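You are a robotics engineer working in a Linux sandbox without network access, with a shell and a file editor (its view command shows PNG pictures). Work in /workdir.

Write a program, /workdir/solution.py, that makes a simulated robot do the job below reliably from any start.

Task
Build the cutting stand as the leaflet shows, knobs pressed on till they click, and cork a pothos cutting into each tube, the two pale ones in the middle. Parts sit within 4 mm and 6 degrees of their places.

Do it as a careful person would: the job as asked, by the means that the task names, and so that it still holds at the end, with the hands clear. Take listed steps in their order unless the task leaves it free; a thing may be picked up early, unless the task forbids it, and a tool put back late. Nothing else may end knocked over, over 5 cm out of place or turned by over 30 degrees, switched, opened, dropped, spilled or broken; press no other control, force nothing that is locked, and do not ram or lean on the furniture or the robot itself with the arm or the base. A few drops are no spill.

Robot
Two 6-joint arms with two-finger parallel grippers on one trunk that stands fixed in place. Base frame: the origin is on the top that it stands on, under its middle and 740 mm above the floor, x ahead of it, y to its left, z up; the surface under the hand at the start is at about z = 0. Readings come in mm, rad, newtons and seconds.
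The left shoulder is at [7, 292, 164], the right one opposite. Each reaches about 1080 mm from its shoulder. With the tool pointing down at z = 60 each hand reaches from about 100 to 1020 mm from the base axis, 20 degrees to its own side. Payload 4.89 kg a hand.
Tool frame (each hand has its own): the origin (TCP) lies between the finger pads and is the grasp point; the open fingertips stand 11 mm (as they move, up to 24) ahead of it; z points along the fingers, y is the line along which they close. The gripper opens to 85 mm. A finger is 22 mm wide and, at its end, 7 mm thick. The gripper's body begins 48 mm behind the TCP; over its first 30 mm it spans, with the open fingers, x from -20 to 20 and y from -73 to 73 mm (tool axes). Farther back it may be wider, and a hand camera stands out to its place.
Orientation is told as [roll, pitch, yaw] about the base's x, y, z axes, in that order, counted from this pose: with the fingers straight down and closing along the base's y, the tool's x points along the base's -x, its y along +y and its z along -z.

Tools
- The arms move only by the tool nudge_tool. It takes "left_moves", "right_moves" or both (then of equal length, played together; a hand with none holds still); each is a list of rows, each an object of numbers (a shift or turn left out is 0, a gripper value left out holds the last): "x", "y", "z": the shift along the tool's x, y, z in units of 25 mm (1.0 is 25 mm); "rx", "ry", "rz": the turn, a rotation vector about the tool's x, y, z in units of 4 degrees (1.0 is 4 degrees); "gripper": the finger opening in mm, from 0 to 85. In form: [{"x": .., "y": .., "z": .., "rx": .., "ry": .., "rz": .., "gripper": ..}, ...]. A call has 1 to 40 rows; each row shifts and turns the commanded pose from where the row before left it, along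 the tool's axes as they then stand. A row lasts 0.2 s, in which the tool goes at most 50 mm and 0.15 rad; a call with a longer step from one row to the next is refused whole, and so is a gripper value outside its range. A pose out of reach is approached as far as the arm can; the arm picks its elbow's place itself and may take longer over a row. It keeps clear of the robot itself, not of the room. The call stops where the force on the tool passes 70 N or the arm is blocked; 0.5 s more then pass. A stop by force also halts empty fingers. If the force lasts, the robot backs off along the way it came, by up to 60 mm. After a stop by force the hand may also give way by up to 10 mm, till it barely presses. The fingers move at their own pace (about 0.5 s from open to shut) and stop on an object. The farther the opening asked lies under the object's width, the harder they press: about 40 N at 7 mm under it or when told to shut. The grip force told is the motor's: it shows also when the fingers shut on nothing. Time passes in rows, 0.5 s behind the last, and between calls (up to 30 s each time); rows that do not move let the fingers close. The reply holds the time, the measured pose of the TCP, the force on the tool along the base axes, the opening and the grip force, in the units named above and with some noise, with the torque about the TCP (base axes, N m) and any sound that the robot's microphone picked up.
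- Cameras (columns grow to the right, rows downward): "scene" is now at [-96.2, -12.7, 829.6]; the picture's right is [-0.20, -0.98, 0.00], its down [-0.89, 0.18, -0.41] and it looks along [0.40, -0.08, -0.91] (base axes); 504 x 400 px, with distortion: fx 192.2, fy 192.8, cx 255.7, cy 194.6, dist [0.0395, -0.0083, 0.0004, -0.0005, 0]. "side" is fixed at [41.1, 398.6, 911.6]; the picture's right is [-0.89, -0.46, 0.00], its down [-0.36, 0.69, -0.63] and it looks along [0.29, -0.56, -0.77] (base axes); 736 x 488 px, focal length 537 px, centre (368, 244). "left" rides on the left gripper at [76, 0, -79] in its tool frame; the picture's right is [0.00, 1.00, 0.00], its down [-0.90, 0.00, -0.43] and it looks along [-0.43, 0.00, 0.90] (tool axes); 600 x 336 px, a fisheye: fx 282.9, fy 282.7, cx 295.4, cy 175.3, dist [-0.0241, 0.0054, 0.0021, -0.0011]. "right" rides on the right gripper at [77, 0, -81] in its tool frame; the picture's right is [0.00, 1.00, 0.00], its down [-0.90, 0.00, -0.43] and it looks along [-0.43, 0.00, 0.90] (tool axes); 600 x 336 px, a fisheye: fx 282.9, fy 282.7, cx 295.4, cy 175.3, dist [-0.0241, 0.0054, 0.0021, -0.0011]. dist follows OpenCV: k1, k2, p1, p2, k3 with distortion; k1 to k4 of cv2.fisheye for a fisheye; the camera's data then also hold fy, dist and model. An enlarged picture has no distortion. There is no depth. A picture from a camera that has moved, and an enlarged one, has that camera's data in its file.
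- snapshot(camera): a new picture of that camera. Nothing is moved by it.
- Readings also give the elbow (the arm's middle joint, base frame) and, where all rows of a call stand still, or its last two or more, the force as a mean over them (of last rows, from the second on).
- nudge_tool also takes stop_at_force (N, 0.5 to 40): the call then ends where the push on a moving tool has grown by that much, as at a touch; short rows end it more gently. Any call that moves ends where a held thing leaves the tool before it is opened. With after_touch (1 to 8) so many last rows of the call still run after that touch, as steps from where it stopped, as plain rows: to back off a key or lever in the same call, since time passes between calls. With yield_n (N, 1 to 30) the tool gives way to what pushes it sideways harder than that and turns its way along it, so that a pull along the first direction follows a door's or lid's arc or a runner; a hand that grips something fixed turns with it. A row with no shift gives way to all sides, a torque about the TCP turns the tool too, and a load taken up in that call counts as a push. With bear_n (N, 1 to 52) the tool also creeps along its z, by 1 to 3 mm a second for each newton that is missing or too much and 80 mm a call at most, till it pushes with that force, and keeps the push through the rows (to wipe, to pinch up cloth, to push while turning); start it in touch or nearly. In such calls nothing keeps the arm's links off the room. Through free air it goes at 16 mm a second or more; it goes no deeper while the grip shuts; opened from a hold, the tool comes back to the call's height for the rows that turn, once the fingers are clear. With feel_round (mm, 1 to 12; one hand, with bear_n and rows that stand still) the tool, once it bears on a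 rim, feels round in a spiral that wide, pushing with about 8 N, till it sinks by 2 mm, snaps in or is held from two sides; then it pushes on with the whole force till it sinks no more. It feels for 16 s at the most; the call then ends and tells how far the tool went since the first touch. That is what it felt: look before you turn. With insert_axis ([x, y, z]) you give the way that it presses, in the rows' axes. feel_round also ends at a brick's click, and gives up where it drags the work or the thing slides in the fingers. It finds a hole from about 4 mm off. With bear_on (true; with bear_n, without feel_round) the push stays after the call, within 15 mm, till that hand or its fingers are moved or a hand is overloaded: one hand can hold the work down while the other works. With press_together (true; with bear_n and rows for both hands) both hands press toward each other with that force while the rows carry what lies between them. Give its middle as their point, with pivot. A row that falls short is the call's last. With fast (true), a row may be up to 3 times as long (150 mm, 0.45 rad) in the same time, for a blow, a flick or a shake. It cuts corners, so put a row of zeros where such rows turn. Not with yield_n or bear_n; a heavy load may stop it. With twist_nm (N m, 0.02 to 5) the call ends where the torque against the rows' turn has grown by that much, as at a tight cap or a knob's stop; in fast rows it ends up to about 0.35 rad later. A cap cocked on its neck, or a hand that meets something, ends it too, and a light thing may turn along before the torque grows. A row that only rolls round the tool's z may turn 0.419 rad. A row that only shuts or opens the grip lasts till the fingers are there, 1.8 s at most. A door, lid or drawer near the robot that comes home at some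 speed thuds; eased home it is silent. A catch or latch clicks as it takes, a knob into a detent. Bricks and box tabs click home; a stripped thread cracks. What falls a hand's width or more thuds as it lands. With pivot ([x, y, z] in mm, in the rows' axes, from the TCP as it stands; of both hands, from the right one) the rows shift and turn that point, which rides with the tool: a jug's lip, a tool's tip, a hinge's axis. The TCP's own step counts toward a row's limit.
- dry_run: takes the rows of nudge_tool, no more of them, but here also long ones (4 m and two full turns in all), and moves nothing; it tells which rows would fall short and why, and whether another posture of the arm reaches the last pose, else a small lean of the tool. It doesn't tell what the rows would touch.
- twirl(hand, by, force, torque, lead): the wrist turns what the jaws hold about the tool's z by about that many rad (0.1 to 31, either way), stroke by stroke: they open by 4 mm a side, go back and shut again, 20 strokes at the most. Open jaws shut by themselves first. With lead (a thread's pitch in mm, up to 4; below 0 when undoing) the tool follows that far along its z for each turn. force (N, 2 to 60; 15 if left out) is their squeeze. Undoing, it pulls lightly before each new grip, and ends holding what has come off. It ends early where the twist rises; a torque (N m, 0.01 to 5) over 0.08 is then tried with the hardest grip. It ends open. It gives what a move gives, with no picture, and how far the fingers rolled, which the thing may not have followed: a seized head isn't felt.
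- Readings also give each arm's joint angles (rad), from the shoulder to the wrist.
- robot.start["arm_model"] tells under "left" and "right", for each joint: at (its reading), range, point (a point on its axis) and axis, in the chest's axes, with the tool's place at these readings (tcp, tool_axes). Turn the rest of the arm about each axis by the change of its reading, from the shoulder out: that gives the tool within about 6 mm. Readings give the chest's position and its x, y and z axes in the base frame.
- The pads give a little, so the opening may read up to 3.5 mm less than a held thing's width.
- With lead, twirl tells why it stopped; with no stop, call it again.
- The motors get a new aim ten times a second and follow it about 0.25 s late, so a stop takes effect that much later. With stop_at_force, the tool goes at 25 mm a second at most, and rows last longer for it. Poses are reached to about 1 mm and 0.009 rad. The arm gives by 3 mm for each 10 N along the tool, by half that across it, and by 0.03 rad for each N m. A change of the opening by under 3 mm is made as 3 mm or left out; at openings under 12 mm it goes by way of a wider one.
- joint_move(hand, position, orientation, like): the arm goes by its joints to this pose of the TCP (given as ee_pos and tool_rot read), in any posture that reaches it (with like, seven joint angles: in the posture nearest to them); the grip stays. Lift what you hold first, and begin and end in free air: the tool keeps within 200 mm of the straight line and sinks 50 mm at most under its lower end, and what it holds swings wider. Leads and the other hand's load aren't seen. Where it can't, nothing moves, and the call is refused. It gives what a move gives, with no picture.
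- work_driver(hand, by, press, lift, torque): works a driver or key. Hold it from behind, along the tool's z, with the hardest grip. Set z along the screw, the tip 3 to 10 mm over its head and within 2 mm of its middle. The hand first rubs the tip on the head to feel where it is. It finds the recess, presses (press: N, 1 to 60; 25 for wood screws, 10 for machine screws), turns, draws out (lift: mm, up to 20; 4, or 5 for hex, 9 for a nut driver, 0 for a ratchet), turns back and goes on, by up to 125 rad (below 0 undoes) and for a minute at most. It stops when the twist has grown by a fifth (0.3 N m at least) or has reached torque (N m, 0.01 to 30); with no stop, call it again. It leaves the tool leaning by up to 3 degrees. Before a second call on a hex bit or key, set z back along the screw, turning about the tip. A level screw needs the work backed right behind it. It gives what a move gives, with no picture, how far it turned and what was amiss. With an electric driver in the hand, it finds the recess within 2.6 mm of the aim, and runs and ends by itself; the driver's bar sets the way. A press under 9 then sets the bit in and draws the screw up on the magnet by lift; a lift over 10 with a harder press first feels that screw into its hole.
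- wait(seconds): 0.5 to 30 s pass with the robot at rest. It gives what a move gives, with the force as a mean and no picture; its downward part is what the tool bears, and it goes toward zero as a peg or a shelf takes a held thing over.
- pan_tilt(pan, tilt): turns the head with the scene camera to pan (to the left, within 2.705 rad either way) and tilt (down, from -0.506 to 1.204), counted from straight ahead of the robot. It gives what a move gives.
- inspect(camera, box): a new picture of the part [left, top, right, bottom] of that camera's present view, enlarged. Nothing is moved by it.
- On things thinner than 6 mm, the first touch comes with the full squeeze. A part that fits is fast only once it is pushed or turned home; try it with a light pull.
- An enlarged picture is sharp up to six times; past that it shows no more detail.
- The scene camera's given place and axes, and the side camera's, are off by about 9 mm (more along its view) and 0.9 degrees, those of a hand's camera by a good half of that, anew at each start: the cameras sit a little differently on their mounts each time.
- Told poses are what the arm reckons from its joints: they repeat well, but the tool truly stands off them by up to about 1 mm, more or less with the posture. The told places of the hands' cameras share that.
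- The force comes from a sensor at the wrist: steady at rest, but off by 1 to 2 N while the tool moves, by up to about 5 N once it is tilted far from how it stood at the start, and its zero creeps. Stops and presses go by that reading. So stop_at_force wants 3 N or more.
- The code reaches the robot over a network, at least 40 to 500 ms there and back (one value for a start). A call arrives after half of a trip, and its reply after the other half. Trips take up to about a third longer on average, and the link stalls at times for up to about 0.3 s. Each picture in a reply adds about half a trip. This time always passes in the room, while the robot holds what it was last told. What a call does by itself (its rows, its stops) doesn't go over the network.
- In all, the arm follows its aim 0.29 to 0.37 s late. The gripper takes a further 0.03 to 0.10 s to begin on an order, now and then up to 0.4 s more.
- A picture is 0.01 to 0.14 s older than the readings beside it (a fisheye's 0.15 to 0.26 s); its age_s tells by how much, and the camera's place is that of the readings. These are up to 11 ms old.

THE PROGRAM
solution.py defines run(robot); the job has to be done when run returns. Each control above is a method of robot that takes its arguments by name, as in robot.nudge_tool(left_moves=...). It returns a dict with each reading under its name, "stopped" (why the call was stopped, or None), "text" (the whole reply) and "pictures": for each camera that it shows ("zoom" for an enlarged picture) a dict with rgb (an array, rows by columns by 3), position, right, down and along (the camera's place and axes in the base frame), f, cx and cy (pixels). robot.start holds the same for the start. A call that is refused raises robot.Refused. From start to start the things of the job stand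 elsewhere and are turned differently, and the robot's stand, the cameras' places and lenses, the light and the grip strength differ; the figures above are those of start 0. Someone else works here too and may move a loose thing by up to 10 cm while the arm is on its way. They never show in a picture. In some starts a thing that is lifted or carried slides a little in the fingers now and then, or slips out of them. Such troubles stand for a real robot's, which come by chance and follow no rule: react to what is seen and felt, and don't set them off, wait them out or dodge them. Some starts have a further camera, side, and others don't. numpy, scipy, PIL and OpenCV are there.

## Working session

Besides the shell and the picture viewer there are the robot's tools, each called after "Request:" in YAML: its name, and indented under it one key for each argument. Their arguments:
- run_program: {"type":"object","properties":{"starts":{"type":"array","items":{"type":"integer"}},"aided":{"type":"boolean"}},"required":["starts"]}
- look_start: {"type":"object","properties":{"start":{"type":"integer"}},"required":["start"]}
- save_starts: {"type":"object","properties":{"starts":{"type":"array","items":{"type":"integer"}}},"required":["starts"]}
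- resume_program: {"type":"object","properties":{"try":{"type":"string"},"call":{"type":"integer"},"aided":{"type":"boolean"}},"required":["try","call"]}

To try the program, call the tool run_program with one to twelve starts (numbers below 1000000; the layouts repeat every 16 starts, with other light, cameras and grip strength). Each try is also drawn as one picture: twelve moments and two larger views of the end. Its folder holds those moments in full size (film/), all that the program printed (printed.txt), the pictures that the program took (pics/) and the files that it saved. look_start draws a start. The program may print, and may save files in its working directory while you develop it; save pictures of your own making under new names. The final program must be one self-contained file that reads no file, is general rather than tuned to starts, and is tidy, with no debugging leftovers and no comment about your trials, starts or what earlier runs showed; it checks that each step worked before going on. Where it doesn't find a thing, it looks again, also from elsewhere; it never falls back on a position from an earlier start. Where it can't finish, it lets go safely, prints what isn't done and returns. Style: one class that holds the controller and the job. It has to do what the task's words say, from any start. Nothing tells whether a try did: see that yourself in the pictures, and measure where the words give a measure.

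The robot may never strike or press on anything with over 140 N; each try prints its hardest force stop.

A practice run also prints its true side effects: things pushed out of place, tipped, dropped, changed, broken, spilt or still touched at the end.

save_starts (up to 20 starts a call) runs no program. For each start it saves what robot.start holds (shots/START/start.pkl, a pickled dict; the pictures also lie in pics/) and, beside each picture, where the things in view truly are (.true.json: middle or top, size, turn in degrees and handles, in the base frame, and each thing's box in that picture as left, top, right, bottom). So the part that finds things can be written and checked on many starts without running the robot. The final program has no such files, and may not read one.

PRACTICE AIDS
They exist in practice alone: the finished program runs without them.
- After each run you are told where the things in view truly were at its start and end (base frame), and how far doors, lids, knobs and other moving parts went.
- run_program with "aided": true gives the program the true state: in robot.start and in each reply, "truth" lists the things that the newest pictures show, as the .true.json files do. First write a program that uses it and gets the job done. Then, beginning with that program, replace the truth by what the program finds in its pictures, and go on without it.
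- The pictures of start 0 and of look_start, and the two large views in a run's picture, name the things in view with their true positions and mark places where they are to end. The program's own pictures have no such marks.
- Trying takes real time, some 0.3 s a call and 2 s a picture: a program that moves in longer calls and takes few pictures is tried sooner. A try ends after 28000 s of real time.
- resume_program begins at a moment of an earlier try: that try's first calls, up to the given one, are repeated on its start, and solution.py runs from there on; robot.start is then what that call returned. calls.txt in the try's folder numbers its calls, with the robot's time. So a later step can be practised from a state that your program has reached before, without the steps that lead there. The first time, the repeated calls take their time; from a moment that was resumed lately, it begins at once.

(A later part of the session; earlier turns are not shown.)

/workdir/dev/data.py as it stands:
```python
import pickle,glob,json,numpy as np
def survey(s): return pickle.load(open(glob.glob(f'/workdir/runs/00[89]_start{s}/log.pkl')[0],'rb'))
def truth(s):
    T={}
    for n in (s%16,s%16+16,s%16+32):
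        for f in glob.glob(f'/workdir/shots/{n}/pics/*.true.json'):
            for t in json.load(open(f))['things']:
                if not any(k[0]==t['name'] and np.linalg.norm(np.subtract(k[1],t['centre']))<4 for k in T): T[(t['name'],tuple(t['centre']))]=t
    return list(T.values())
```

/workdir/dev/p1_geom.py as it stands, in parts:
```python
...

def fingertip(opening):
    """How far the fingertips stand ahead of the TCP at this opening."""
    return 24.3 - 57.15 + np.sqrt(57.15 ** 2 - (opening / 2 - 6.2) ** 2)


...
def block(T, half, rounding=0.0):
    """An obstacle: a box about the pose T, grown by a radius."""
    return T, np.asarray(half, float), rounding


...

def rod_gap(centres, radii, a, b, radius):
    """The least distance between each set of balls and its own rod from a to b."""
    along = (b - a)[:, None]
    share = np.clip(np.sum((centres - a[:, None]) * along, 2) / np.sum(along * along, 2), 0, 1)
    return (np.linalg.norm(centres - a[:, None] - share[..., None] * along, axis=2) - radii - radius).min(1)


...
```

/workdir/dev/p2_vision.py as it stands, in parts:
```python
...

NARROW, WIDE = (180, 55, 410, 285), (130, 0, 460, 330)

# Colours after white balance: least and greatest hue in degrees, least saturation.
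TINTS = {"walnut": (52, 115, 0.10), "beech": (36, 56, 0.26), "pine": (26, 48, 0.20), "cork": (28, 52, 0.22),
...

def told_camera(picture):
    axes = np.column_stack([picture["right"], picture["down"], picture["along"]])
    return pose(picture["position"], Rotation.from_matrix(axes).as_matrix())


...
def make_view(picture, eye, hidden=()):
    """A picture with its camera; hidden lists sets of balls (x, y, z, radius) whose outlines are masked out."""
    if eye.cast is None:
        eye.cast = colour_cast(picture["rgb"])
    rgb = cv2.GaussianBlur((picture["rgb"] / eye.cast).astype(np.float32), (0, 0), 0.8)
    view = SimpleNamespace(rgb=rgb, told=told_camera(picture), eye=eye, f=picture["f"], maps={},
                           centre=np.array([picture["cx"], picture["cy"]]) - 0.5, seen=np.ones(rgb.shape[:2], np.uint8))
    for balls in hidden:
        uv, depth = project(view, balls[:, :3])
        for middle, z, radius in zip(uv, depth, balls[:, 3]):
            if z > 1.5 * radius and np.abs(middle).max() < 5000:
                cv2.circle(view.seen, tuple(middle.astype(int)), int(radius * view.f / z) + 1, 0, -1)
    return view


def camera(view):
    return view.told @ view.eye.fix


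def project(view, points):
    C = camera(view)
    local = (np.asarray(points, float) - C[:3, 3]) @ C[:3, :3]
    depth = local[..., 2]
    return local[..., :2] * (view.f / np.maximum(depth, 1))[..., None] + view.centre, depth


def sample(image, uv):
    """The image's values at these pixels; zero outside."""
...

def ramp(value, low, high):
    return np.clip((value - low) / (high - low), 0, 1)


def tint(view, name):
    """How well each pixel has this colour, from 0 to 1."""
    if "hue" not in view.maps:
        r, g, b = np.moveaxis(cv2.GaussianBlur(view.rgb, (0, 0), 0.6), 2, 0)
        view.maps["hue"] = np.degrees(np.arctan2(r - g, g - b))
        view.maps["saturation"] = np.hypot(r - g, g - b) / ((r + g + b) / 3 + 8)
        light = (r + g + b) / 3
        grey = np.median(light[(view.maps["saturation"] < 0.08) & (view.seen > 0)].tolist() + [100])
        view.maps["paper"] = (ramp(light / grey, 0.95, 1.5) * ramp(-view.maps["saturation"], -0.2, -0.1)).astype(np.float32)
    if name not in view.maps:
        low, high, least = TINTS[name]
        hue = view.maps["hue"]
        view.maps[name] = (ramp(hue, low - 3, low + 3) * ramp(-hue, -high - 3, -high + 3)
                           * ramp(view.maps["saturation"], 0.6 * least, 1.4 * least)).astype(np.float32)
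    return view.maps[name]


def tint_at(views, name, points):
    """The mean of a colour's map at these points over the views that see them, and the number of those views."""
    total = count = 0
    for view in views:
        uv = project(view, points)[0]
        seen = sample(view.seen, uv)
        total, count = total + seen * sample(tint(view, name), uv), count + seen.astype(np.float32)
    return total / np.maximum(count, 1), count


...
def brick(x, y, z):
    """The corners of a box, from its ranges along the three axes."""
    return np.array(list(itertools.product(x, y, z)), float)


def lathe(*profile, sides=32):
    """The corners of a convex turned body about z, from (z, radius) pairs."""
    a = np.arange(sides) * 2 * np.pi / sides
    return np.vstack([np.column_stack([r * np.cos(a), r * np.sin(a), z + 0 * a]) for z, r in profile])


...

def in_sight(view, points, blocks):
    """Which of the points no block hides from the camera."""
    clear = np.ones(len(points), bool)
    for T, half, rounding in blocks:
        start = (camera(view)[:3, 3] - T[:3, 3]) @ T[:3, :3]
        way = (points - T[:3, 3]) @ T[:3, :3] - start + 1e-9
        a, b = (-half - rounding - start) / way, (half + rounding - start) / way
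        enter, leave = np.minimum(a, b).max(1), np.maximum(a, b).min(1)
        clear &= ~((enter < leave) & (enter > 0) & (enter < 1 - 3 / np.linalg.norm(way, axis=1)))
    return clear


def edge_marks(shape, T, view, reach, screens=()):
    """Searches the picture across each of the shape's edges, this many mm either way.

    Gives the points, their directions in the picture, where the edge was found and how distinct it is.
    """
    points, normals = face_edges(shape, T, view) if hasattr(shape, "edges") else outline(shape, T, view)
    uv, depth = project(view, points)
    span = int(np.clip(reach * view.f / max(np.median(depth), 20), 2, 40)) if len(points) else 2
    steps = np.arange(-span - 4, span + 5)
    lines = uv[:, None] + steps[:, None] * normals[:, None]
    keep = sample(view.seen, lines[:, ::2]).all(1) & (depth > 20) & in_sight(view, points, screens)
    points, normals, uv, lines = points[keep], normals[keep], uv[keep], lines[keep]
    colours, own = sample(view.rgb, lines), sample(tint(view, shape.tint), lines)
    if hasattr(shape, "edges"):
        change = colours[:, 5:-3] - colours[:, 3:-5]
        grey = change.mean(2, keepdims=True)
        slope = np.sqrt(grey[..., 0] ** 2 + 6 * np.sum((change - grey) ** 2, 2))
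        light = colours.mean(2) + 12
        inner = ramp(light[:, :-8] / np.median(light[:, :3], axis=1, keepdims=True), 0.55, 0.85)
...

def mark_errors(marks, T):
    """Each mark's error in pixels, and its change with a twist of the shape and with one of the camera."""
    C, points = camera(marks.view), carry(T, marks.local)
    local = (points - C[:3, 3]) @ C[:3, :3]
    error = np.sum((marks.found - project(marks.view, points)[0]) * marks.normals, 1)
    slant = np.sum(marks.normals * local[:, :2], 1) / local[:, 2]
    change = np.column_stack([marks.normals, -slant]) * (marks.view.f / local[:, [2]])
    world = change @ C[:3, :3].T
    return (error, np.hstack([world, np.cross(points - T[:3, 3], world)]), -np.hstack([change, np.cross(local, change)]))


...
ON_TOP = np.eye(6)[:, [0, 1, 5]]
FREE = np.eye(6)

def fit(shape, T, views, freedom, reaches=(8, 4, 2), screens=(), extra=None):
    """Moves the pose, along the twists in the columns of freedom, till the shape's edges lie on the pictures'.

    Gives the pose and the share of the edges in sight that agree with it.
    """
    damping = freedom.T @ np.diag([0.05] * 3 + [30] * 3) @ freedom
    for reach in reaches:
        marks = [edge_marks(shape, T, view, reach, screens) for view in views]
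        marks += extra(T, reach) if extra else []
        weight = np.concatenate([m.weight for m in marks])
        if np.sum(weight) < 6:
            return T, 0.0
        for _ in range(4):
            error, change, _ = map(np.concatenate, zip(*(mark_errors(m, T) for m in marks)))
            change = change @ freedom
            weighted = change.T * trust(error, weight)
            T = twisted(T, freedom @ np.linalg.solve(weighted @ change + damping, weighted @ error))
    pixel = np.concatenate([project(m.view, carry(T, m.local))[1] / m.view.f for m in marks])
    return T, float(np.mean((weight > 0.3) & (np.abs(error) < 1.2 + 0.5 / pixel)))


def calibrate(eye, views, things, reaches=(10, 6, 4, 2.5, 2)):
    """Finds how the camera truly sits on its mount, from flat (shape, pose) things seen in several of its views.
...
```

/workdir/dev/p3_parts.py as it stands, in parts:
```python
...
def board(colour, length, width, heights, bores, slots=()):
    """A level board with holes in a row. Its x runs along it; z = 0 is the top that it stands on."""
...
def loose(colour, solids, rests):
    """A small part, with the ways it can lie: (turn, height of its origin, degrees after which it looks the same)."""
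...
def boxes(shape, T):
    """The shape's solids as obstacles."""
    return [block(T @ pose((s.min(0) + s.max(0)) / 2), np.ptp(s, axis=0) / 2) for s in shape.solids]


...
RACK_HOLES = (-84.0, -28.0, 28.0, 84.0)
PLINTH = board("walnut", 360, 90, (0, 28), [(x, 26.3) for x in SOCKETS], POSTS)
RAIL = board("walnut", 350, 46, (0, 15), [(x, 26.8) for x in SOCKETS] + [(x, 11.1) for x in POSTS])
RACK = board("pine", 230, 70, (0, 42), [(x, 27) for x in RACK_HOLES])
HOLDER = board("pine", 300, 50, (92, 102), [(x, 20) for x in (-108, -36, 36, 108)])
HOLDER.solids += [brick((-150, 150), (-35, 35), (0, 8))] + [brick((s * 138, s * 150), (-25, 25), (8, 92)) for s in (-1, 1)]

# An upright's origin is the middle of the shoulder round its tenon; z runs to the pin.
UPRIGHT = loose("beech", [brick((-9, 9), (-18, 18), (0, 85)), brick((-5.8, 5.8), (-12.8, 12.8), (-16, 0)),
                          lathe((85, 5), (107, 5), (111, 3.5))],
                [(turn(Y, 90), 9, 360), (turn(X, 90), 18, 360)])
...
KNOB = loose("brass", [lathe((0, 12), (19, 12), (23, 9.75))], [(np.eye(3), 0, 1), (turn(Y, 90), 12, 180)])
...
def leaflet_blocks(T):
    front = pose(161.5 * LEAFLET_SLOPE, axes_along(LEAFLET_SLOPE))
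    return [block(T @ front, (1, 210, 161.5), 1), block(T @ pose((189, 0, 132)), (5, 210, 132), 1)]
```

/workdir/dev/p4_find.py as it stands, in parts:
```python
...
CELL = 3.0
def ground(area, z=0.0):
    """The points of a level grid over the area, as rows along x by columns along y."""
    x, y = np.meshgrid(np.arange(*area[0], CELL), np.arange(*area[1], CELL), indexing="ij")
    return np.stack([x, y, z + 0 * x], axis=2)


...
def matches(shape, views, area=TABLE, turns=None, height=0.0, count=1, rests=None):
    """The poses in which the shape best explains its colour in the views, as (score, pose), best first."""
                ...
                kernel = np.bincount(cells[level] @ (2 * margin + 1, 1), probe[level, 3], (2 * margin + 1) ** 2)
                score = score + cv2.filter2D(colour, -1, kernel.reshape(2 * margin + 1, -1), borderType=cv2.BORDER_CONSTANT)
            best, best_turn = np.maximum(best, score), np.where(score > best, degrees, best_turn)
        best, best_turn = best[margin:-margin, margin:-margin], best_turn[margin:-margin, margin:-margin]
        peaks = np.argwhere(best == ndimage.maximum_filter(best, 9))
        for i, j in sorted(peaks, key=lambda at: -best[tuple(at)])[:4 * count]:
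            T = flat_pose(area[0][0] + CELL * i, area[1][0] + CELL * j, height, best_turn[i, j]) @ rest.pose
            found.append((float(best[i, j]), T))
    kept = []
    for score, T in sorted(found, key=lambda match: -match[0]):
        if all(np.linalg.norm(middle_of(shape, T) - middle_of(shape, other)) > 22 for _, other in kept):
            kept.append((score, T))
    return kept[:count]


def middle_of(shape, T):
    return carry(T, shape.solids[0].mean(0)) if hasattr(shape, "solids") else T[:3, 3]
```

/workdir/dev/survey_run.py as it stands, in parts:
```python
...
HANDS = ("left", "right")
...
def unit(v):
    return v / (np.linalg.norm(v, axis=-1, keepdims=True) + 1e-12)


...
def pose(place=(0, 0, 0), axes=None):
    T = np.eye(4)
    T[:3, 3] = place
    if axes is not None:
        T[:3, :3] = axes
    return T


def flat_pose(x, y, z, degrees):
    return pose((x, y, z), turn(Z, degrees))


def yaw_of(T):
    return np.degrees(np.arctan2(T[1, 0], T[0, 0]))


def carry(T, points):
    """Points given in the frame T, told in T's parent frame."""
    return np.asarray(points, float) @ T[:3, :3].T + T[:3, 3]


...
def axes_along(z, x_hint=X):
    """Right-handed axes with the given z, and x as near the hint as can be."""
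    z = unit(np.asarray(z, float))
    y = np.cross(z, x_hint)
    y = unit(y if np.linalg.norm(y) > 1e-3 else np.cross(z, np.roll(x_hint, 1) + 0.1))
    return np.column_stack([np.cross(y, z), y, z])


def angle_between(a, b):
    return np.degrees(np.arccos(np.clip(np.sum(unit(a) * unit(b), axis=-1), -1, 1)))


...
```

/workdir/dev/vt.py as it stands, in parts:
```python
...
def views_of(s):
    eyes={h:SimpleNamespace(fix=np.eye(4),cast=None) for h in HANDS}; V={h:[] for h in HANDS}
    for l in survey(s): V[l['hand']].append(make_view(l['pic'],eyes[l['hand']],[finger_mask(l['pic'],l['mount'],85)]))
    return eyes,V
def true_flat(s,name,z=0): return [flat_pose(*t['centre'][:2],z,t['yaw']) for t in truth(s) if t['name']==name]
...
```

```bash
cd /workdir/dev; python3 - <<'EOF'
s=open('/workdir/dev/p2_vision.py').read()
a=s.index('# Colours after white'); b=s.index('def told_camera')
s=s[:a]+'''# Colours after white balance: the range of the hue in degrees, and that of the saturation.
TINTS = {"walnut": (52, 115, 0.11, 0.8), "beech": (41, 57, 0.33, 0.78), "pine": (31, 52, 0.2, 0.66),
         "cork": (33, 56, 0.25, 0.75), "brass": (8, 31, 0.45, 2), "green": (-50, 3, 0.2, 3),
         "skirting": (30, 62, 0.76, 3)}


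'''+s[b:]
s=s.replace('''np.hypot(r - g, g - b) / ((r + g + b) / 3 + 8)
        light = (r + g + b) / 3
''','''np.hypot(r - g, g - b) / (light + 3)
''').replace('''        view.maps["hue"] = np.deg''','''        light = (r + g + b) / 3
        view.maps["hue"] = np.deg''')
s=s.replace('''        low, high, least = TINTS[name]
        hue = view.maps["hue"]
''','''        low, high, least, most = TINTS[name]
        hue, saturation = view.maps["hue"], view.maps["saturation"]
''').replace('''* ramp(view.maps["saturation"], 0.6 * least, 1.4 * least)).astype(np.float32)''','''* ramp(saturation / least, 0.7, 1.3) * ramp(-saturation / most, -1.1, -0.9)).astype(np.float32)''')
open('/workdir/dev/p2_vision.py','w').write(s)
s=open('/workdir/dev/p3_parts.py').read()
s=s.replace('''RACK = board("pine", 230, 70, (0, 42), [(x, 27) for x in RACK_HOLES])
HOLDER = board("pine", 300, 50, (92, 102), [(x, 20) for x in (-108, -36, 36, 108)])
HOLDER.solids += [brick((-150, 150), (-35, 35), (0, 8))] + [brick((s * 138, s * 150), (-25, 25), (8, 92)) for s in (-1, 1)]
''','''RACK = loose("pine", [brick((-115, 115), (-35, 35), (0, 42))], [(np.eye(3), 0, 180)])
HOLDER = loose("pine", [brick((-150, 150), (-25, 25), (92, 102)), brick((-150, 150), (-35, 35), (0, 8)),
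                        brick((-150, -138), (-25, 25), (8, 92)), brick((138, 150), (-25, 25), (8, 92))],
               [(np.eye(3), 0, 180)])
''')
open('/workdir/dev/p3_parts.py','w').write(s)
EOF
cat >> p4_find.py <<'EOF'


def locate(shape, views, count=1, screens=(), **search):
    """The best fitting poses of the shape, as (share of its edges that agree, pose), best first."""
    fits = []
    for score, T in matches(shape, views, count=count + 3, **search):
        if score > 0.12:
            T, share = fit(shape, T, views, ON_TOP, (14, 8, 4, 2.5), screens)
            fits.append((share, T))
    return distinct(shape, fits)[:count]


def distinct(shape, found):
    kept = []
    for score, T in sorted(found, key=lambda match: -match[0]):
        if all(np.linalg.norm(middle_of(shape, T) - middle_of(shape, other)) > 22 for _, other in kept):
            kept.append((score, T))
    return kept
EOF
python3 - <<'EOF'
s=open('/workdir/dev/p4_find.py').read()
a=s.index('    kept = []'); b=s.index('def middle_of')
s=s[:a]+'    return distinct(shape, found)[:count]\n\n\n'+s[b:]
open('/workdir/dev/p4_find.py','w').write(s)
EOF
cat > t1.py <<'EOF'
exec(open('/workdir/dev/vt.py').read())
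import time
def err(T,Ts,period=180):
    d=[(np.linalg.norm(T[:2,3]-U[:2,3]),(yaw_of(T)-yaw_of(U)+period/2)%period-period/2) for U in Ts]
    return '%.1f/%.1f'%min(d) if d else '(%d,%d)'%tuple(T[:2,3])
for s in map(int,sys.argv[1:]):
    eyes,V=views_of(s); A=V['left']+V['right']; t0=time.time(); out=[s]
    P=matches(PLINTH,A,((0,600),(-300,300)))[0][1]; R=matches(RAIL,A,((0,600),(-300,300)))[0][1]
    for h in HANDS: P,R=calibrate(eyes[h],V[h],[(PLINTH,P),(RAIL,R)])
    out.append(err(P,true_flat(s,'stand plinth')))
    m=locate(HOLDER,A,count=2); out.append(f"hold {m[0][0]:.2f} {err(m[0][1],[T@flat_pose(0,0,0,90) for T in true_flat(s,'cutting holder')])} {m[1][0]:.2f}")
    m=locate(RACK,A,count=2); tb=np.array([t['centre'][:2] for t in truth(s) if t['name']=='glass tube']).mean(0); out.append(f"rack {m[0][0]:.2f} {np.round(m[0][1][:2,3]-tb,1)} {m[1][0]:.2f}")
    m=locate(UPRIGHT,A,count=3); tu=np.array([t['centre'] for t in truth(s) if t['name']=='wooden upright'])
    out.append('up '+' '.join(f"{sc:.2f}:{np.linalg.norm(tu-carry(T,(0,0,47.5)),axis=1).min():.1f}" for sc,T in m))
    m=locate(KNOB,A,count=3,rests=KNOB.rests[:1]); tu=np.array([t['centre'] for t in truth(s) if t['name']=='brass knob'])
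    out.append('kn '+' '.join(f"{sc:.2f}:{np.linalg.norm(tu-carry(T,(0,0,12)),axis=1).min():.1f}" for sc,T in m))
    print(*out,'%.0fs'%(time.time()-t0),sep=' | ',flush=True)
EOF
python3 t1.py 0 1 2 3 4 5 6 7 > o1.txt & python3 t1.py 8 9 10 11 12 13 14 15 > o2.txt; wait; cat o1.txt o2.txt
```

```text
0 | 2.1/-0.3 | hold 0.74 2.9/0.6 0.32 | rack 0.83 [ 0.2 -0.4] 0.64 | up 0.86:1.9 0.79:2.1 0.58:372.4 | kn 0.97:1.1 0.66:0.8 0.34:405.6 | 7s
1 | 2.1/-0.2 | hold 0.76 1.4/0.1 0.47 | rack 0.85 [-1.3  1. ] 0.48 | up 0.98:0.4 0.97:0.6 0.37:718.8 | kn 0.97:2.0 0.95:2.3 | 6s
2 | 0.6/-0.3 | hold 0.81 (355,-321) 0.46 | rack 0.90 [1.  0.6] 0.57 | up 0.98:1.0 0.97:1.0 0.48:329.9 | kn 0.97:0.2 0.96:0.6 | 7s
3 | 0.2/0.5 | hold 0.69 0.9/0.0 0.29 | rack 0.93 [0.5 1.7] 0.44 | up 0.97:1.2 0.96:0.7 0.40:500.5 | kn 0.99:1.5 0.96:1.0 | 7s
4 | 1.5/0.3 | hold 0.71 1.7/-0.2 0.38 | rack 0.89 [1.2 0.3] 0.61 | up 0.99:1.9 0.99:0.8 0.34:266.6 | kn 0.98:0.6 0.49:378.4 | 7s
5 | 0.8/-0.2 | hold 0.77 1.8/-0.6 0.44 | rack 0.94 [0.2 0.8] 0.47 | up 0.97:0.5 0.96:0.6 0.28:269.2 | kn 0.99:1.3 0.95:0.9 | 6s
6 | 1.1/-0.4 | hold 0.75 (384,-354) 0.30 | rack 0.86 [0.6 0.6] 0.61 | up 0.99:1.6 0.95:1.4 0.53:351.6 | kn 0.99:0.6 0.93:0.5 0.23:449.5 | 6s
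7 | 0.2/0.2 | hold 0.73 (305,-261) 0.49 | rack 0.93 [0.7 1.2] 0.51 | up 0.98:1.3 0.97:1.6 0.36:474.8 | kn 0.98:0.9 0.78:1.1 | 6s
8 | 0.7/0.3 | hold 0.70 0.9/-0.2 0.36 | rack 0.88 [ 0. -0.] 0.52 | up 0.98:0.7 0.97:1.0 0.29:82.4 | kn 0.81:1.4 0.78:1.1 | 6s
9 | 0.4/-0.1 | hold 0.78 0.9/0.2 0.42 | rack 0.83 [0.2 1.1] 0.52 | up 0.93:0.3 0.92:0.8 0.52:403.6 | kn 0.97:0.7 0.96:0.3 0.00:657.9 | 6s
10 | 0.9/-0.0 | hold 0.80 1.6/0.1 0.26 | rack 0.85 [1.  1.5] 0.61 | up 1.00:1.7 0.96:1.6 0.40:720.2 | kn 0.97:0.3 0.59:1.3 | 6s
11 | 0.4/0.1 | hold 0.56 (358,-177) 0.49 | rack 0.85 [-0.2  0.9] 0.43 | up 0.99:0.5 0.95:0.3 0.45:515.5 | kn 1.00:0.8 0.96:0.7 | 7s
12 | 1.2/0.0 | hold 0.77 (353,-321) 0.53 | rack 0.89 [-0.3  0.6] 0.43 | up 0.99:0.4 0.99:1.0 0.42:340.1 | kn 0.99:1.1 0.95:1.3 | 7s
13 | 0.7/-0.1 | hold 0.79 0.9/-0.5 0.48 | rack 0.82 [0.1 1.6] 0.57 | up 0.98:0.6 0.94:0.5 0.37:296.0 | kn 0.98:1.0 0.97:1.4 | 6s
14 | 2.3/0.5 | hold 0.59 (239,-191) 0.51 | rack 0.91 [-0.5  3.5] 0.62 | up 0.92:2.6 0.91:2.5 0.39:498.5 | kn 0.97:2.8 0.33:767.7 | 6s
15 | 1.2/-0.6 | hold 0.78 (354,-321) 0.24 | rack 0.85 [ 0.5 -0. ] 0.60 | up 0.99:1.1 0.97:1.6 0.34:68.9 | kn 0.98:1.0 0.95:0.9 0.25:525.7 | 7s
```

```bash
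cd /workdir/dev; cat >> p4_find.py <<'EOF'


def directions(count):
    """Unit vectors spread evenly over the sphere."""
    z = 1 - (2 * np.arange(count) + 1) / count
    a = np.arange(count) * np.pi * (3 - np.sqrt(5))
    return np.column_stack([np.sqrt(1 - z * z) * np.cos(a), np.sqrt(1 - z * z) * np.sin(a), z])


def cutting_matches(views, area, top=125):
    """Poses where a cork has a thin green stem on one side and leaves on the other, as (score, pose), best first."""
    wider = [(low - 90, high + 90) for low, high in area]
    levels, corner = np.arange(0, top + 90, CELL), np.array([wider[0][0], wider[1][0], 0])

    def volume(name):
        layers = [tint_at(views, name, ground(wider, z)) for z in levels]
        return np.stack([value * count / (count + 0.7) * (count > 1) for value, count in layers], 2).astype(np.float32)

    def read(values, points):
        cells = np.clip(np.round((points - corner) / CELL).astype(int), 0, np.array(values.shape) - 1)
        return values[cells[..., 0], cells[..., 1], cells[..., 2]]

    green, cork = volume("stem"), ndimage.uniform_filter(volume("cork"), 5)
    leafy, thick = ndimage.maximum_filter(ndimage.uniform_filter(green, 3), 7), ndimage.uniform_filter(green, 5)
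    thin = ndimage.maximum_filter(np.minimum(green, 2 * (green - thick)), 2)
    likely = (cork > 0.4) & (ndimage.maximum_filter(green, 21) > 0.4)
    likely[1::2] = likely[:, 1::2] = likely[:, :, 1::2] = likely[:, :, :2] = likely[:, :, levels > top] = False
    ways, found = directions(1500), []
    for middle in corner + CELL * np.argwhere(likely):
        way = ways[middle[2] - 90 * ways[:, 2] > -6]
        stem = read(thin, middle - way[:, None] * np.arange(24, 86, 6)[:, None]).mean(1)
        leaves = read(leafy, middle + way[:, None] * np.arange(30, 76, 15)[:, None]).mean(1)
        score = np.maximum(stem, 0) * (0.3 + leaves) * read(cork, middle[None])
        found.append((float(score.max()), pose(middle - 3 * way[score.argmax()], axes_along(way[score.argmax()]))))
    return distinct(CORK, [match for match in found if match[0] > 0.02])
EOF
python3 - <<'EOF'
s=open('/workdir/dev/p2_vision.py').read()
s=s.replace('''    if name not in view.maps:
        low, high''','''    if name == "stem" and name not in view.maps:
        view.maps[name] = cv2.dilate(tint(view, "green"), np.ones((3, 3), np.uint8))
    if name not in view.maps:
        low, high''')
open('/workdir/dev/p2_vision.py','w').write(s)
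EOF
cat > prep.py <<'EOF'
exec(open('/workdir/dev/vt.py').read())
def prep(s):
    import os
    eyes,V=views_of(s); A=V['left']+V['right']; f=f'/tmp/prep{s}.pkl'
    if os.path.exists(f):
        d=pickle.load(open(f,'rb'))
        for h in HANDS: eyes[h].fix=d['fix'][h]
        return A,d
    P=matches(PLINTH,A,((0,600),(-300,300)))[0][1]; R=matches(RAIL,A,((0,600),(-300,300)))[0][1]
    for h in HANDS: P,R=calibrate(eyes[h],V[h],[(PLINTH,P),(RAIL,R)])
    d=dict(plinth=P,rail=R,holder=locate(HOLDER,A)[0][1],rack=locate(RACK,A)[0][1],uprights=[T for _,T in locate(UPRIGHT,A,2)],knobs=[T for sc,T in locate(KNOB,A,2,rests=KNOB.rests[:1]) if sc>0.55],
       leaflet=matches(LEAFLET,A,((400,650),(-300,250)),turns=(-15,15))[0][1],fix={h:eyes[h].fix for h in HANDS})
    pickle.dump(d,open(f,'wb')); return A,d
def opx(p,area,sc=1): return (int(sc*((area[1][1]-p[1])/CELL)),int(sc*((area[0][1]-p[0])/CELL)))
EOF
cat > t2.py <<'EOF'
exec(open('/workdir/dev/prep.py').read())
import time
for s in map(int,sys.argv[1:]):
    A,d=prep(s); t0=time.time()
    m=cutting_matches(A,((0,660),(-520,150)))
    tc=[t for t in truth(s) if 'pothos' in t['name']]
    o=[]
    for sc,T in m[:7]:
        c=carry(T,(0,0,3)); e=[np.linalg.norm(c-t['centre']) for t in tc]; k=int(np.argmin(e))
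        o.append(f"{sc:.2f}:{k}/{e[k]:.0f}/{angle_between(T[:3,2],Z)-tc[k]['tilt']:.0f}")
    print(s,len(tc),*o,'%.0fs'%(time.time()-t0),flush=True)
    pickle.dump(m,open(f'/tmp/cut{s}.pkl','wb'))
EOF
python3 t2.py 0 1 2 3 4 5 6 7 > o1.txt & python3 t2.py 8 9 10 11 12 13 14 15 > o2.txt; wait; cat o1.txt o2.txt
```

```text
0 4 0.64:3/2/1 0.60:1/6/-4 0.49:3/20/11 0.48:1/24/-17 0.47:1/21/17 0.45:3/22/-10 0.37:3/24/11 16s
1 4 0.76:0/7/-0 0.47:0/29/-22 0.47:1/14/10 0.46:1/12/-13 0.39:0/16/15 0.37:1/14/4 0.36:3/11/-8 30s
2 4 0.95:0/3/2 0.81:1/9/-1 0.72:0/24/23 0.70:3/5/-1 0.65:0/26/-16 0.60:3/17/11 0.57:1/19/-20 5s
3 4 0.98:3/10/-8 0.78:3/13/10 0.64:0/4/1 0.58:2/9/-4 0.56:3/32/-24 0.47:0/21/-13 0.42:3/16/14 13s
4 4 0.88:0/4/5 0.87:1/13/-0 0.74:1/21/-16 0.64:0/24/-15 0.62:1/28/19 0.45:3/10/-3 0.38:1/43/15 15s
5 4 0.96:3/6/-4 0.58:3/28/-20 0.55:2/12/19 0.48:0/11/4 0.48:2/20/1 0.45:3/16/11 0.43:0/12/3 13s
6 4 0.94:0/3/5 0.85:1/6/-0 0.84:3/5/-2 0.70:1/19/25 0.62:1/27/-8 0.58:0/23/-11 0.50:0/20/13 16s
7 4 0.88:0/3/2 0.81:1/5/-1 0.66:0/23/-13 0.61:1/24/12 0.55:1/22/-18 0.50:0/20/9 0.50:3/5/6 10s
8 4 0.91:1/9/3 0.89:0/6/-2 0.85:3/6/5 0.73:1/22/-15 0.73:2/6/3 0.70:3/18/19 0.63:3/21/-8 15s
9 4 0.67:0/4/-1 0.53:0/25/-13 0.53:2/9/-2 0.45:3/24/-4 0.39:2/33/-21 0.38:3/5/35 0.30:1/16/10 16s
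10 4 0.85:0/10/-2 0.78:1/11/-4 0.75:0/14/16 0.65:1/16/16 0.55:0/32/-23 0.45:1/30/-17 0.33:1/14/4 5s
11 4 1.04:0/4/0 1.01:3/5/4 0.83:1/20/36 0.79:1/9/3 0.78:3/24/20 0.77:3/21/-15 0.60:0/27/-20 6s
12 4 0.92:0/5/-3 0.66:0/17/14 0.62:2/13/11 0.61:3/4/-2 0.60:1/11/5 0.55:2/14/-14 0.50:1/11/-6 23s
13 4 0.95:3/4/0 0.83:0/5/-5 0.74:1/9/-1 0.71:3/22/25 0.68:3/27/-23 0.57:0/24/-16 0.55:1/28/-11 13s
14 4 0.97:0/6/-0 0.89:3/6/2 0.72:2/16/-8 0.72:0/21/8 0.65:2/9/7 0.59:3/26/-18 0.55:0/24/-14 16s
15 4 0.85:3/10/9 0.76:3/18/-10 0.58:1/8/2 0.58:2/10/4 0.49:1/18/-16 0.48:0/16/-8 0.45:2/17/-7 20s
```

```bash
cd /workdir/dev; python3 - <<'EOF'
s=open('/workdir/dev/p2_vision.py').read()
a=s.index('def in_sight'); b=s.index('def edge_marks')
s=s[:a]+s[b:]
s=s.replace('''def ramp(value''','''def veil(view, blocks):
    """Notes how far the view reaches at each pixel before one of these blocks hides what lies behind."""
    rows, columns = np.mgrid[:view.seen.shape[0]:3, :view.seen.shape[1]:3]
    rays = np.dstack([(np.dstack([columns, rows]) - view.centre) / view.f, 1 + 0 * rows]).astype(np.float32)
    C, view.depth = camera(view), np.full(rows.shape, 5000, np.float32)
    for T, half, rounding in blocks:
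        start, way = (C[:3, 3] - T[:3, 3]) @ T[:3, :3], rays @ (C[:3, :3].T @ T[:3, :3]).astype(np.float32) + 1e-9
        a, b = (-half - rounding - start) / way, (half + rounding - start) / way
        enter, leave = np.minimum(a, b).max(2), np.maximum(a, b).min(2)
        view.depth = np.where((enter < leave) & (enter > 0), np.minimum(enter, view.depth), view.depth).astype(np.float32)
    view.depth = cv2.erode(view.depth, np.ones((2, 2), np.uint8))


def sighted(view, points):
    """The pixels of these points, and which of them the view shows."""
    uv, depth = project(view, points)
    return uv, (sample(view.seen, uv) > 0) & (depth > 20) & (depth < sample(view.depth, uv / 3) + 4)


def ramp(value''')
s=s.replace('''        uv = project(view, points)[0]
        seen = sample(view.seen, uv)
''','''        uv, seen = sighted(view, points)
''')
s=s.replace("def edge_marks(shape, T, view, reach, screens=()):","def edge_marks(shape, T, view, reach):").replace(" & (depth > 20) & in_sight(view, points, screens)"," & sighted(view, points)[1]")
s=s.replace("reaches=(8, 4, 2), screens=(), extra=None","reaches=(8, 4, 2), extra=None").replace("view, reach, screens) for","view, reach) for")
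s=s.replace('''    for balls in hidden:''','''    veil(view, [])
    for balls in hidden:''')
s=s.replace('''def mark_errors(''','''def stem_marks(T, view, reach):
    """Searches the picture across a cutting's stem for its green middle line; gives what edge_marks gives."""
    local = np.outer(np.linspace(-19, -82, 22), Z)
    (uv, seen), depth = sighted(view, carry(T, local)), project(view, carry(T, local[10]))[1]
    normal, scale = unit(uv[-1] - uv[0])[::-1] * (1, -1), view.f / max(depth, 20)
    span, side = int(np.clip((reach + 2) * scale, 3, 60)), int(np.clip(5 * scale, 4, 30))
    steps = np.arange(-span - side, span + side + 1)
    lines = uv[:, None] + steps[:, None] * normal
    keep = seen & sample(view.seen, lines[:, side:-side:2]).all(1) & (np.linalg.norm(uv[-1] - uv[0]) > 15 * scale)
    green = ndimage.gaussian_filter1d(sample(tint(view, "green"), lines[keep]), max(scale, 0.7), axis=1)
    ridge = green[:, side:-side] - np.maximum(green[:, :-2 * side], green[:, 2 * side:])
    best = np.argmax(ridge * np.exp(-0.3 * (steps[side:-side] / span) ** 2), axis=1)
    rows, near = np.arange(len(best))[:, None], best[:, None] + np.arange(2 * side + 1)
    weights = green[rows, near] ** 2 + 1e-9
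    offset = np.sum(weights * steps[near], 1) / weights.sum(1)
    return SimpleNamespace(view=view, local=local[keep], normals=np.tile(normal, (len(best), 1)),
                           found=uv[keep] + offset[:, None] * normal, weight=ramp(ridge[rows[:, 0], best], 0.1, 0.4))


def mark_errors(''')
open('/workdir/dev/p2_vision.py','w').write(s)
s=open('/workdir/dev/p4_find.py').read()
s=s.replace("count=1, screens=(), **search","count=1, **search").replace("(14, 8, 4, 2.5), screens)","(14, 8, 4, 2.5))")
s=s.replace("value * count / (count + 0.7)","value ** 2 * count / (count + 0.5)").replace("(cork > 0.4) & (ndimage.maximum_filter(green, 21) > 0.4)","(cork > 0.3) & (ndimage.maximum_filter(green, 21) > 0.3)")
s+='''

def fit_cutting(T, views, reaches=(8, 5, 3, 2)):
    """The pose that lays the cork's outline and the stem on the views, and how well both agree, from 0 to 1."""
    for reach in reaches:
        freedom = np.column_stack([FREE[:, :3], np.vstack([np.zeros((3, 2)), T[:3, :2]])])
        T, _ = fit(CORK, T, views, freedom, [reach], lambda T, reach: [stem_marks(T, view, reach) for view in views])
    stem = [stem_marks(T, view, 1) for view in views]
    error, weight = np.concatenate([mark_errors(m, T)[0] for m in stem]), np.concatenate([m.weight for m in stem])
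    along = np.sum(weight * (np.abs(error) < 5)) / (len(weight) + 10)
    inside = tint_at(views, "cork", carry(T, lathe((-6, 5), (4, 9), (12, 9), sides=6)))[0].mean()
    return T, float(np.sqrt(along * inside * (0.5 + 0.5 * fit(CORK, T, views, FREE[:, :0], [2])[1])))


def same_cutting(A, B):
    off = A[:3, 3] - B[:3, 3] + 6 * (A[:3, 2] - B[:3, 2])
    return np.linalg.norm(off * (1, 1, 0.6)) < (19 if angle_between(A[:3, 2], B[:3, 2]) > 35 else 24)


def find_cuttings(views, area, count):
    """Up to so many cuttings in the area, as (how well it agrees, pose), best first."""
    kept = []
    fits = [fit_cutting(T, views)[::-1] for _, T in cutting_matches(views, area)[:8 * count]]
    for score, T in sorted(fits, key=lambda match: -match[0]):
        if score > 0.3 and not any(same_cutting(T, other) for _, other in kept):
            kept.append((score, T))
    return kept[:count]


def stem_hue(T, views):
    """The hue of the green on the cutting's stem and on its leaves."""
    hues = []
    for local in (np.outer(np.arange(-80, -20, 2.0), Z), lathe((45, 4), (55, 10), (55, 20), (70, 10), (70, 20), sides=12)):
        found = [[]]
        for view in views:
            uv, seen = sighted(view, carry(T, local))
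            found.append(sample(view.maps["hue"], uv)[seen & (sample(tint(view, "green"), uv) > 0.8)])
        hues.append(np.median(np.concatenate(found)))
    return hues
'''
open('/workdir/dev/p4_find.py','w').write(s)
EOF
cat > t2.py <<'EOF'
exec(open('/workdir/dev/prep.py').read())
import time
for s in map(int,sys.argv[1:]):
    A,d=prep(s); t0=time.time()
    for v in A: veil(v,boxes(HOLDER,d['holder'])+leaflet_blocks(d['leaflet'])+boxes(PLINTH,d['plinth']))
    m=find_cuttings(A,((0,660),(-520,150)),6)
    tc=[t for t in truth(s) if 'pothos' in t['name']]
    o=[]
    for sc,T in m[:7]:
        c=carry(T,(0,0,3)); e=[np.linalg.norm(c-t['centre']) for t in tc]; k=int(np.argmin(e))
        o.append(f"{sc:.2f}:{k}{tc[k]['name'][0]}/{e[k]:.0f}/{angle_between(T[:3,2],Z)-tc[k]['tilt']:.0f}"+'(%.0f,%.0f)'%tuple(stem_hue(T,A)))
    print(s,*o,'%.0fs'%(time.time()-t0),flush=True)
    pickle.dump(m,open(f'/tmp/cut{s}.pkl','wb'))
EOF
python3 t2.py 0 1 2 3 4 5 6 7 > o1.txt 2>&1 & python3 t2.py 8 9 10 11 12 13 14 15 > o2.txt 2>&1; wait; cat o1.txt o2.txt | grep -v -i warn
```

```text
  return _methods._mean(a, axis=axis, dtype=dtype,
  ret = ret.dtype.type(ret / rcount)
0 0.88:1p/6/1(-9,-9) 0.82:2p/8/0(-8,-8) 0.82:3d/0/0(-28,-20) 0.54:0d/2/2(-13,-26) 0.52:3d/77/-4(-31,nan) 0.40:3d/113/22(-26,nan) 10s
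1 0.91:1p/7/0(-8,-8) 0.83:0d/4/1(-33,-30) 0.59:3d/2/4(-31,-30) 0.48:0d/44/6(-34,nan) 0.42:0d/100/10(-29,nan) 0.37:0d/73/93(-26,-14) 13s
2 0.93:0d/3/-1(-30,-29) 0.92:1p/5/-1(-8,-8) 0.92:3d/2/1(-35,-31) 0.89:2p/7/1(-8,-11) 6s
3 0.91:2p/6/-0(-7,-10) 0.89:3d/2/-1(-37,-31) 0.87:0d/3/-3(-36,-32) 0.65:0d/120/-0(-37,-12) 0.51:1p/21/12(-1,-9) 0.44:1p/55/154(-6,-11) 10s
4 0.95:0d/3/1(-35,-32) 0.90:1p/6/-0(-8,-11) 0.79:3d/3/0(-33,-16) 0.78:2p/5/7(-9,-10) 0.63:3d/23/2(-34,-23) 0.50:3d/108/-35(-17,-35) 11s
5 0.92:2p/7/1(-8,-11) 0.92:3d/2/-1(-34,-32) 0.62:2p/109/-6(-9,nan) 0.60:0d/5/-2(-35,-32) 0.51:1p/86/167(-0,nan) 0.48:2p/111/-44(-8,nan) 10s
6 0.93:0d/3/-1(-33,-32) 0.91:3d/2/0(-35,-32) 0.87:1p/7/-0(-8,-10) 0.64:1p/37/-36(-8,-7) 0.45:2p/15/10(-2,-8) 0.42:2p/91/95(-2,nan) 10s
7 0.94:1p/6/-0(-8,-8) 0.91:0d/3/2(-27,-35) 0.77:3d/1/1(-36,-32) 0.57:2p/82/151(-2,-12) 0.47:2p/55/161(-8,-4) 0.45:2p/59/151(-6,nan) 10s
  return _methods._mean(a, axis=axis, dtype=dtype,
  ret = ret.dtype.type(ret / rcount)
8 0.91:2p/6/1(-8,-8) 0.85:3d/2/0(-32,-30) 0.84:0d/4/1(-34,-30) 0.83:1p/7/1(-6,-7) 0.36:0d/97/-2(-25,nan) 0.36:0d/48/-23(-35,-29) 13s
9 0.91:2p/6/-0(-8,-7) 0.87:0d/2/-1(-32,-29) 0.49:1p/28/13(1,-8) 0.47:1p/87/91(-0,nan) 0.43:1p/96/154(-0,-7) 0.42:1p/96/151(-0,nan) 11s
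10 0.90:0d/3/0(-32,-31) 0.89:2p/8/-1(-9,-10) 0.89:3d/1/0(-32,-28) 0.86:1p/6/0(-8,-12) 0.41:3d/171/72(-33,nan) 0.31:3d/128/-10(-29,nan) 6s
11 0.94:3d/4/-1(-27,-30) 0.91:0d/2/-0(-30,-28) 0.90:2p/8/-0(-8,-9) 0.79:1p/6/0(-7,-7) 0.54:2p/107/-20(-8,nan) 7s
12 0.88:2p/6/0(-9,-8) 0.83:1p/6/-0(-9,-9) 0.82:0d/3/-0(-20,-28) 0.65:3d/2/0(-25,-29) 0.54:0d/97/-72(-20,-8) 0.52:0d/133/-52(-27,nan) 10s
13 0.91:3d/3/1(-36,-32) 0.86:0d/4/2(-34,-30) 0.86:2p/7/-3(-9,-10) 0.84:1p/6/-0(-9,-11) 0.34:0d/86/-61(-30,-10) 8s
14 0.93:2p/5/0(-9,-9) 0.91:3d/3/1(-28,-20) 0.88:0d/4/-3(-25,-31) 0.85:1p/5/2(-9,-7) 0.41:2p/56/-6(-8,nan) 0.36:2p/144/-52(-7,nan) 10s
15 0.89:2p/8/0(-9,-8) 0.84:0d/4/-1(-31,-29) 0.83:1p/7/-0(-10,-9) 0.81:3d/4/0(-33,-31) 0.32:0d/78/13(-32,-35) 9s
```

```bash
cd /workdir
df -h /workdir | tail -1; ls runs/009_start3 runs/009_start3/pics | head -40; head -5 runs/009_start3/calls.txt; du -sh runs; grep -n "def room_blocks" -A10 dev/survey_run.py; python3 - <<'EOF'
import pickle
s=pickle.load(open('/workdir/shots/0/start.pkl','rb')); print(s.keys()); print(s['arm_model']['right']['range'], s['arm_model']['left']['range'])
EOF
```

```text
/dev/vda        252G  1.9G   80G   3% /
runs/009_start3:
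calls.txt
film
film.png
log.pkl
pics
printed.txt
solution.py

runs/009_start3/pics:
000_left.json
000_left.png
000_right.json
000_right.png
000_scene.json
000_scene.png
000_side.json
000_side.png
003_zoom.json
003_zoom.png
006_zoom.json
006_zoom.png
009_zoom.json
009_zoom.png
011_zoom.json
011_zoom.png
014_zoom.json
014_zoom.png
017_zoom.json
017_zoom.png
021_zoom.json
021_zoom.png
023_zoom.json
023_zoom.png
026_zoom.json
026_zoom.png
029_zoom.json
029_zoom.png
032_zoom.json
032_zoom.png
1 2.3 s nudge_tool
2 5.0 s nudge_tool
3 5.4 s inspect
4 8.4 s nudge_tool
5 8.8 s inspect
402M	runs
232:def room_blocks(back, right):
233-    back, right = back or 740, right or -560
234-    return [block(pose((0,0,-500)),(3000,3000,500)), block(pose((back+500,0,0)),(500,3000,3000)), block(pose((0,right-500,0)),(3000,500,3000))]
235-def make_view(picture, eye, mount, opening):
236-    return dict(pic=picture, mount=mount, opening=opening)
237-
238-
239-class CuttingStand:
240-    """The controller of both arms, and the job."""
241-
242-    def __init__(self, robot):
dict_keys(['stopped', 'text', 'time_s', 'left_ee_pos', 'left_tool_rot', 'left_wrist_force', 'left_torque', 'left_grip_width', 'left_finger_force', 'left_joint angles', 'left_elbow', 'right_ee_pos', 'right_tool_rot', 'right_wrist_force', 'right_torque', 'right_grip_width', 'right_finger_force', 'right_joint angles', 'right_elbow', 'chest position', 'chest axes', 'head pan, tilt', 'pictures', 'arm_model'])
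[[-2.96706, 2.96706], [-1.65806, 1.95477], [0.0, 0.0], [0.03491, 2.86234], [-1.15192, 4.76475], [-2.96706, 2.96706], [-3.05433, 3.05433]] [[-2.96706, 2.96706], [-1.65806, 1.95477], [0.0, 0.0], [0.03491, 2.86234], [-1.15192, 4.76475], [-2.96706, 2.96706], [-3.05433, 3.05433]]
```

```bash
cd /workdir/dev; python3 - <<'EOF'
s=open('p1_geom.py').read()
s=s.replace('''def rod_gap(''','''def hits(origin, rays, blocks):
    """How many ray lengths from the origin each ray first meets a block."""
    nearest = np.full(rays.shape[:-1], 5000, np.float32)
    for T, half, rounding in blocks:
        start, way = (origin - T[:3, 3]) @ T[:3, :3], rays @ T[:3, :3] + 1e-9
        a, b = (-half - 0.85 * rounding - start) / way, (half + 0.85 * rounding - start) / way
        enter, leave = np.minimum(a, b).max(-1), np.maximum(a, b).min(-1)
        np.minimum(nearest, np.where((enter < leave) & (enter > 0), enter, 5000), out=nearest, casting="unsafe")
    return nearest


def rod_gap(''')
s=s.replace('''def fingertip(''','''def arm_balls(rods):
    """The rods of arm_rods as the centres (n, m, 3) and radii of balls."""
    balls = [(a + k * (b - a), radius) for a, b, radius, count in rods for k in np.linspace(0, 1, count)]
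    return np.stack([centre for centre, _ in balls], 1), np.array([radius for _, radius in balls], float)


def fingertip(''')
s+='''

def wall_blocks(back, right):
    return [block(pose((back + 500, 0, 0)), (500, 3000, 3000)), block(pose((0, right - 500, 0)), (3000, 500, 3000))]
'''
open('p1_geom.py','w').write(s)

s=open('p2_vision.py').read()
a=s.index('    rays = np.dstack'); b=s.index('def sighted')
s=s[:a]+'''    C = camera(view)
    rays = np.dstack([(np.dstack([columns, rows]) - view.centre) / view.f, 1 + 0 * rows]) @ C[:3, :3].T
    view.depth = cv2.erode(hits(C[:3, 3], rays, blocks), np.ones((2, 2), np.uint8))


'''+s[b:]
s=s.replace("NARROW, WIDE = (180, 55, 410, 285), (130, 0, 460, 330)","ZOOM = [130, 0, 460, 330]")
open('p2_vision.py','w').write(s)

s=open('p4_find.py').read()
a=s.index('def fit_cutting')
s=s[:a]+'''def leafiness(T, views):
    """How surely there is green where the cutting's leaves should be."""
    rings = np.stack([lathe((z, 0), (z, 7), (z, 14), (z, 21), sides=12) for z in (48, 62)])
    value, count = tint_at(views, "green", carry(T, rings))
    return float(np.mean((value * (count > 0)).max(1))) if count.any() else 0.5


def cutting_freedom(T):
    return np.column_stack([FREE[:, :3], np.vstack([np.zeros((3, 2)), T[:3, :2]])])


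def fit_cutting(T, views, reaches=(8, 5, 3, 2), freedom=None):
    """The pose that lays the cork's outline and the stem on the views, and how well all agrees, from 0 to 1."""
    for reach in reaches:
        T, _ = fit(CORK, T, views, cutting_freedom(T) if freedom is None else freedom, [reach],
                   lambda T, reach: [stem_marks(T, view, reach) for view in views])
    stem = [stem_marks(T, view, 1) for view in views]
    error, weight = np.concatenate([mark_errors(m, T)[0] for m in stem]), np.concatenate([m.weight for m in stem])
    along = (np.sum(weight * (np.abs(error) < 6)) + 1) / (len(weight) + 3)
    inside = tint_at(views, "cork", carry(T, lathe((-6, 5), (4, 9), (12, 9), sides=6)))[0].mean()
    edges = fit(CORK, T, views, FREE[:, :0], [2])[1]
    return T, float(np.sqrt(along * inside * (0.4 + 0.6 * edges) * min(1, 0.1 + 1.2 * leafiness(T, views))))


def same_cutting(A, B):
    """Whether two poses lean on the same cork or the same stem."""
    off = A[:3, 3] - B[:3, 3] + 6 * (A[:3, 2] - B[:3, 2])
    stem = carry(np.linalg.inv(B) @ A, np.outer((-30, -55, -80), Z))
    astray = np.linalg.norm(stem - np.outer(np.clip(stem[:, 2], -95, 60), Z), axis=1)
    return np.linalg.norm(off * (1, 1, 0.6)) < (19 if angle_between(A[:3, 2], B[:3, 2]) > 35 else 24) or np.median(astray) < 9


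def find_cuttings(views, area, guesses=(), known=()):
    """The cuttings in the area, apart from those at the known poses, as (how well it agrees, pose), best first."""
    kept = [(1, T) for T in known]
    fits = [fit_cutting(T, views)[::-1] for T in [*guesses, *(T for _, T in cutting_matches(views, area)[:32])]]
    for score, T in sorted(fits, key=lambda match: -match[0]):
        if score > 0.4 and not any(same_cutting(T, other) for _, other in kept):
            kept.append((score, T))
    return kept[len(known):]


def shade_of(T, views):
    """Whether the cutting is dark or pale, by the hue of its stem and its leaves."""
    local = np.vstack([np.outer(np.arange(-80, -20, 0.5), Z), lathe((45, 4), (55, 10), (55, 20), (70, 10), sides=12)])
    hues = [[-18.0]]
    for view in views:
        uv, seen = sighted(view, carry(T, local))
        green = seen & (sample(tint(view, "green"), uv) > 0.8)
        hues.append(sample(view.maps["hue"], uv)[green])
    return "dark" if np.mean(np.concatenate(hues) < -16) > 0.5 else "pale"


def find_walls(views):
    """The blocks of the walls behind and to the right of the top, from their brown skirting."""
    brown, count = tint_at(views, "skirting", ground(((100, 900), (-850, -300))))

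    def first(seen, brown, start, sign, otherwise):
        share = np.sum(brown * seen, 1) / np.maximum(np.sum(seen, 1), 12)
        return start + sign * CELL * np.argmax(share > 0.4) if np.any(share > 0.4) else otherwise

    back = first(count[160:, 110:] > 0, brown[160:, 110:], 580, 1, 680)
    right = first(count[:150, ::-1].T[60:] > 0, brown[:150, ::-1].T[60:], -481, -1, -550)
    return wall_blocks(back, right)
'''
open('p4_find.py','w').write(s)
EOF
cat > t2.py <<'EOF'
exec(open('/workdir/dev/prep.py').read())
import time
for s in map(int,sys.argv[1:]):
    A,d=prep(s); t0=time.time()
    for v in A: veil(v,boxes(HOLDER,d['holder'])+leaflet_blocks(d['leaflet'])+boxes(PLINTH,d['plinth']))
    m=find_cuttings(A,((0,660),(-520,150)),[d['holder']@pose((x,0,102)) for x in (-108,-36,36,108)])
    tc=[t for t in truth(s) if 'pothos' in t['name']]
    o=[]
    for sc,T in m[:7]:
        c=carry(T,(0,0,3)); e=[np.linalg.norm(c-t['centre']) for t in tc]; k=int(np.argmin(e))
        o.append(f"{sc:.2f}:{k}{tc[k]['name'][0]}{shade_of(T,A)[0]}/{e[k]:.0f}/{angle_between(T[:3,2],Z)-tc[k]['tilt']:.0f}")
    W=find_walls(A)
    print(s,*o,W[0][0][0,3]-500,W[1][0][1,3]+500,'%.0fs'%(time.time()-t0),flush=True)
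    pickle.dump(m,open(f'/tmp/cut{s}.pkl','wb'))
EOF
python3 t2.py 0 1 2 3 4 5 6 7 > o1.txt 2>&1 & python3 t2.py 8 9 10 11 12 13 14 15 > o2.txt 2>&1; wait; cat o1.txt o2.txt | grep -v -i warn
```

```text
0 0.92:1pp/6/1 0.86:2pp/8/0 0.81:3dd/0/0 0.58:0dd/2/2 748.0 -691.0 10s
1 0.95:1pp/7/0 0.84:0dd/4/1 0.64:3dd/2/4 736.0 -688.0 12s
2 0.97:3dd/2/1 0.96:2pp/7/1 0.94:1pp/5/-1 0.94:0dd/3/-1 739.0 -688.0 7s
3 0.94:2pp/6/-0 0.91:3dd/3/-0 0.89:0dd/3/-3 0.50:1pp/21/12 742.0 -592.0 12s
4 0.97:0dd/3/1 0.91:1pp/6/-0 0.79:3dd/3/0 739.0 -592.0 15s
5 0.97:2pp/7/1 0.93:3dd/2/-1 0.62:0dd/5/-2 0.46:1pp/10/3 739.0 -589.0 14s
6 0.94:0dd/3/-1 0.93:3dd/2/0 0.87:1pp/7/-0 0.62:1pp/37/-36 0.48:2pp/15/10 739.0 -688.0 14s
7 0.96:1pp/6/-0 0.92:0dd/3/2 0.80:3dd/1/1 0.49:2pp/82/151 0.45:2pp/10/11 736.0 -589.0 14s
8 0.94:2pp/6/1 0.86:3dd/2/0 0.85:0dd/4/1 0.84:1pp/7/1 739.0 -691.0 10s
9 0.94:2pp/6/-0 0.91:0dd/2/-1 0.49:1pp/28/13 0.43:1pp/20/14 757.0 -637.0 10s
10 0.94:2pp/8/-1 0.90:0dd/3/0 0.87:1pp/6/0 0.77:3dd/1/0 742.0 -688.0 7s
11 0.95:3dd/4/-1 0.94:2pp/8/-0 0.92:0dd/2/-0 0.79:1pp/6/0 739.0 -553.0 9s
12 0.92:2pp/6/0 0.84:1pp/6/-0 0.83:0dd/3/-0 0.67:3dd/2/0 0.42:0dp/55/-32 739.0 -688.0 13s
13 0.92:3dd/3/1 0.92:2pp/7/-3 0.88:0dd/4/2 0.85:1pp/6/-0 739.0 -688.0 11s
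14 0.94:2pp/5/0 0.93:3dd/3/1 0.89:0dd/4/-3 0.88:1pp/5/2 685.0 -538.0 14s
15 0.90:2pp/8/0 0.88:0dd/4/-1 0.84:1pp/7/-0 0.82:3dd/4/0 739.0 -691.0 12s
```

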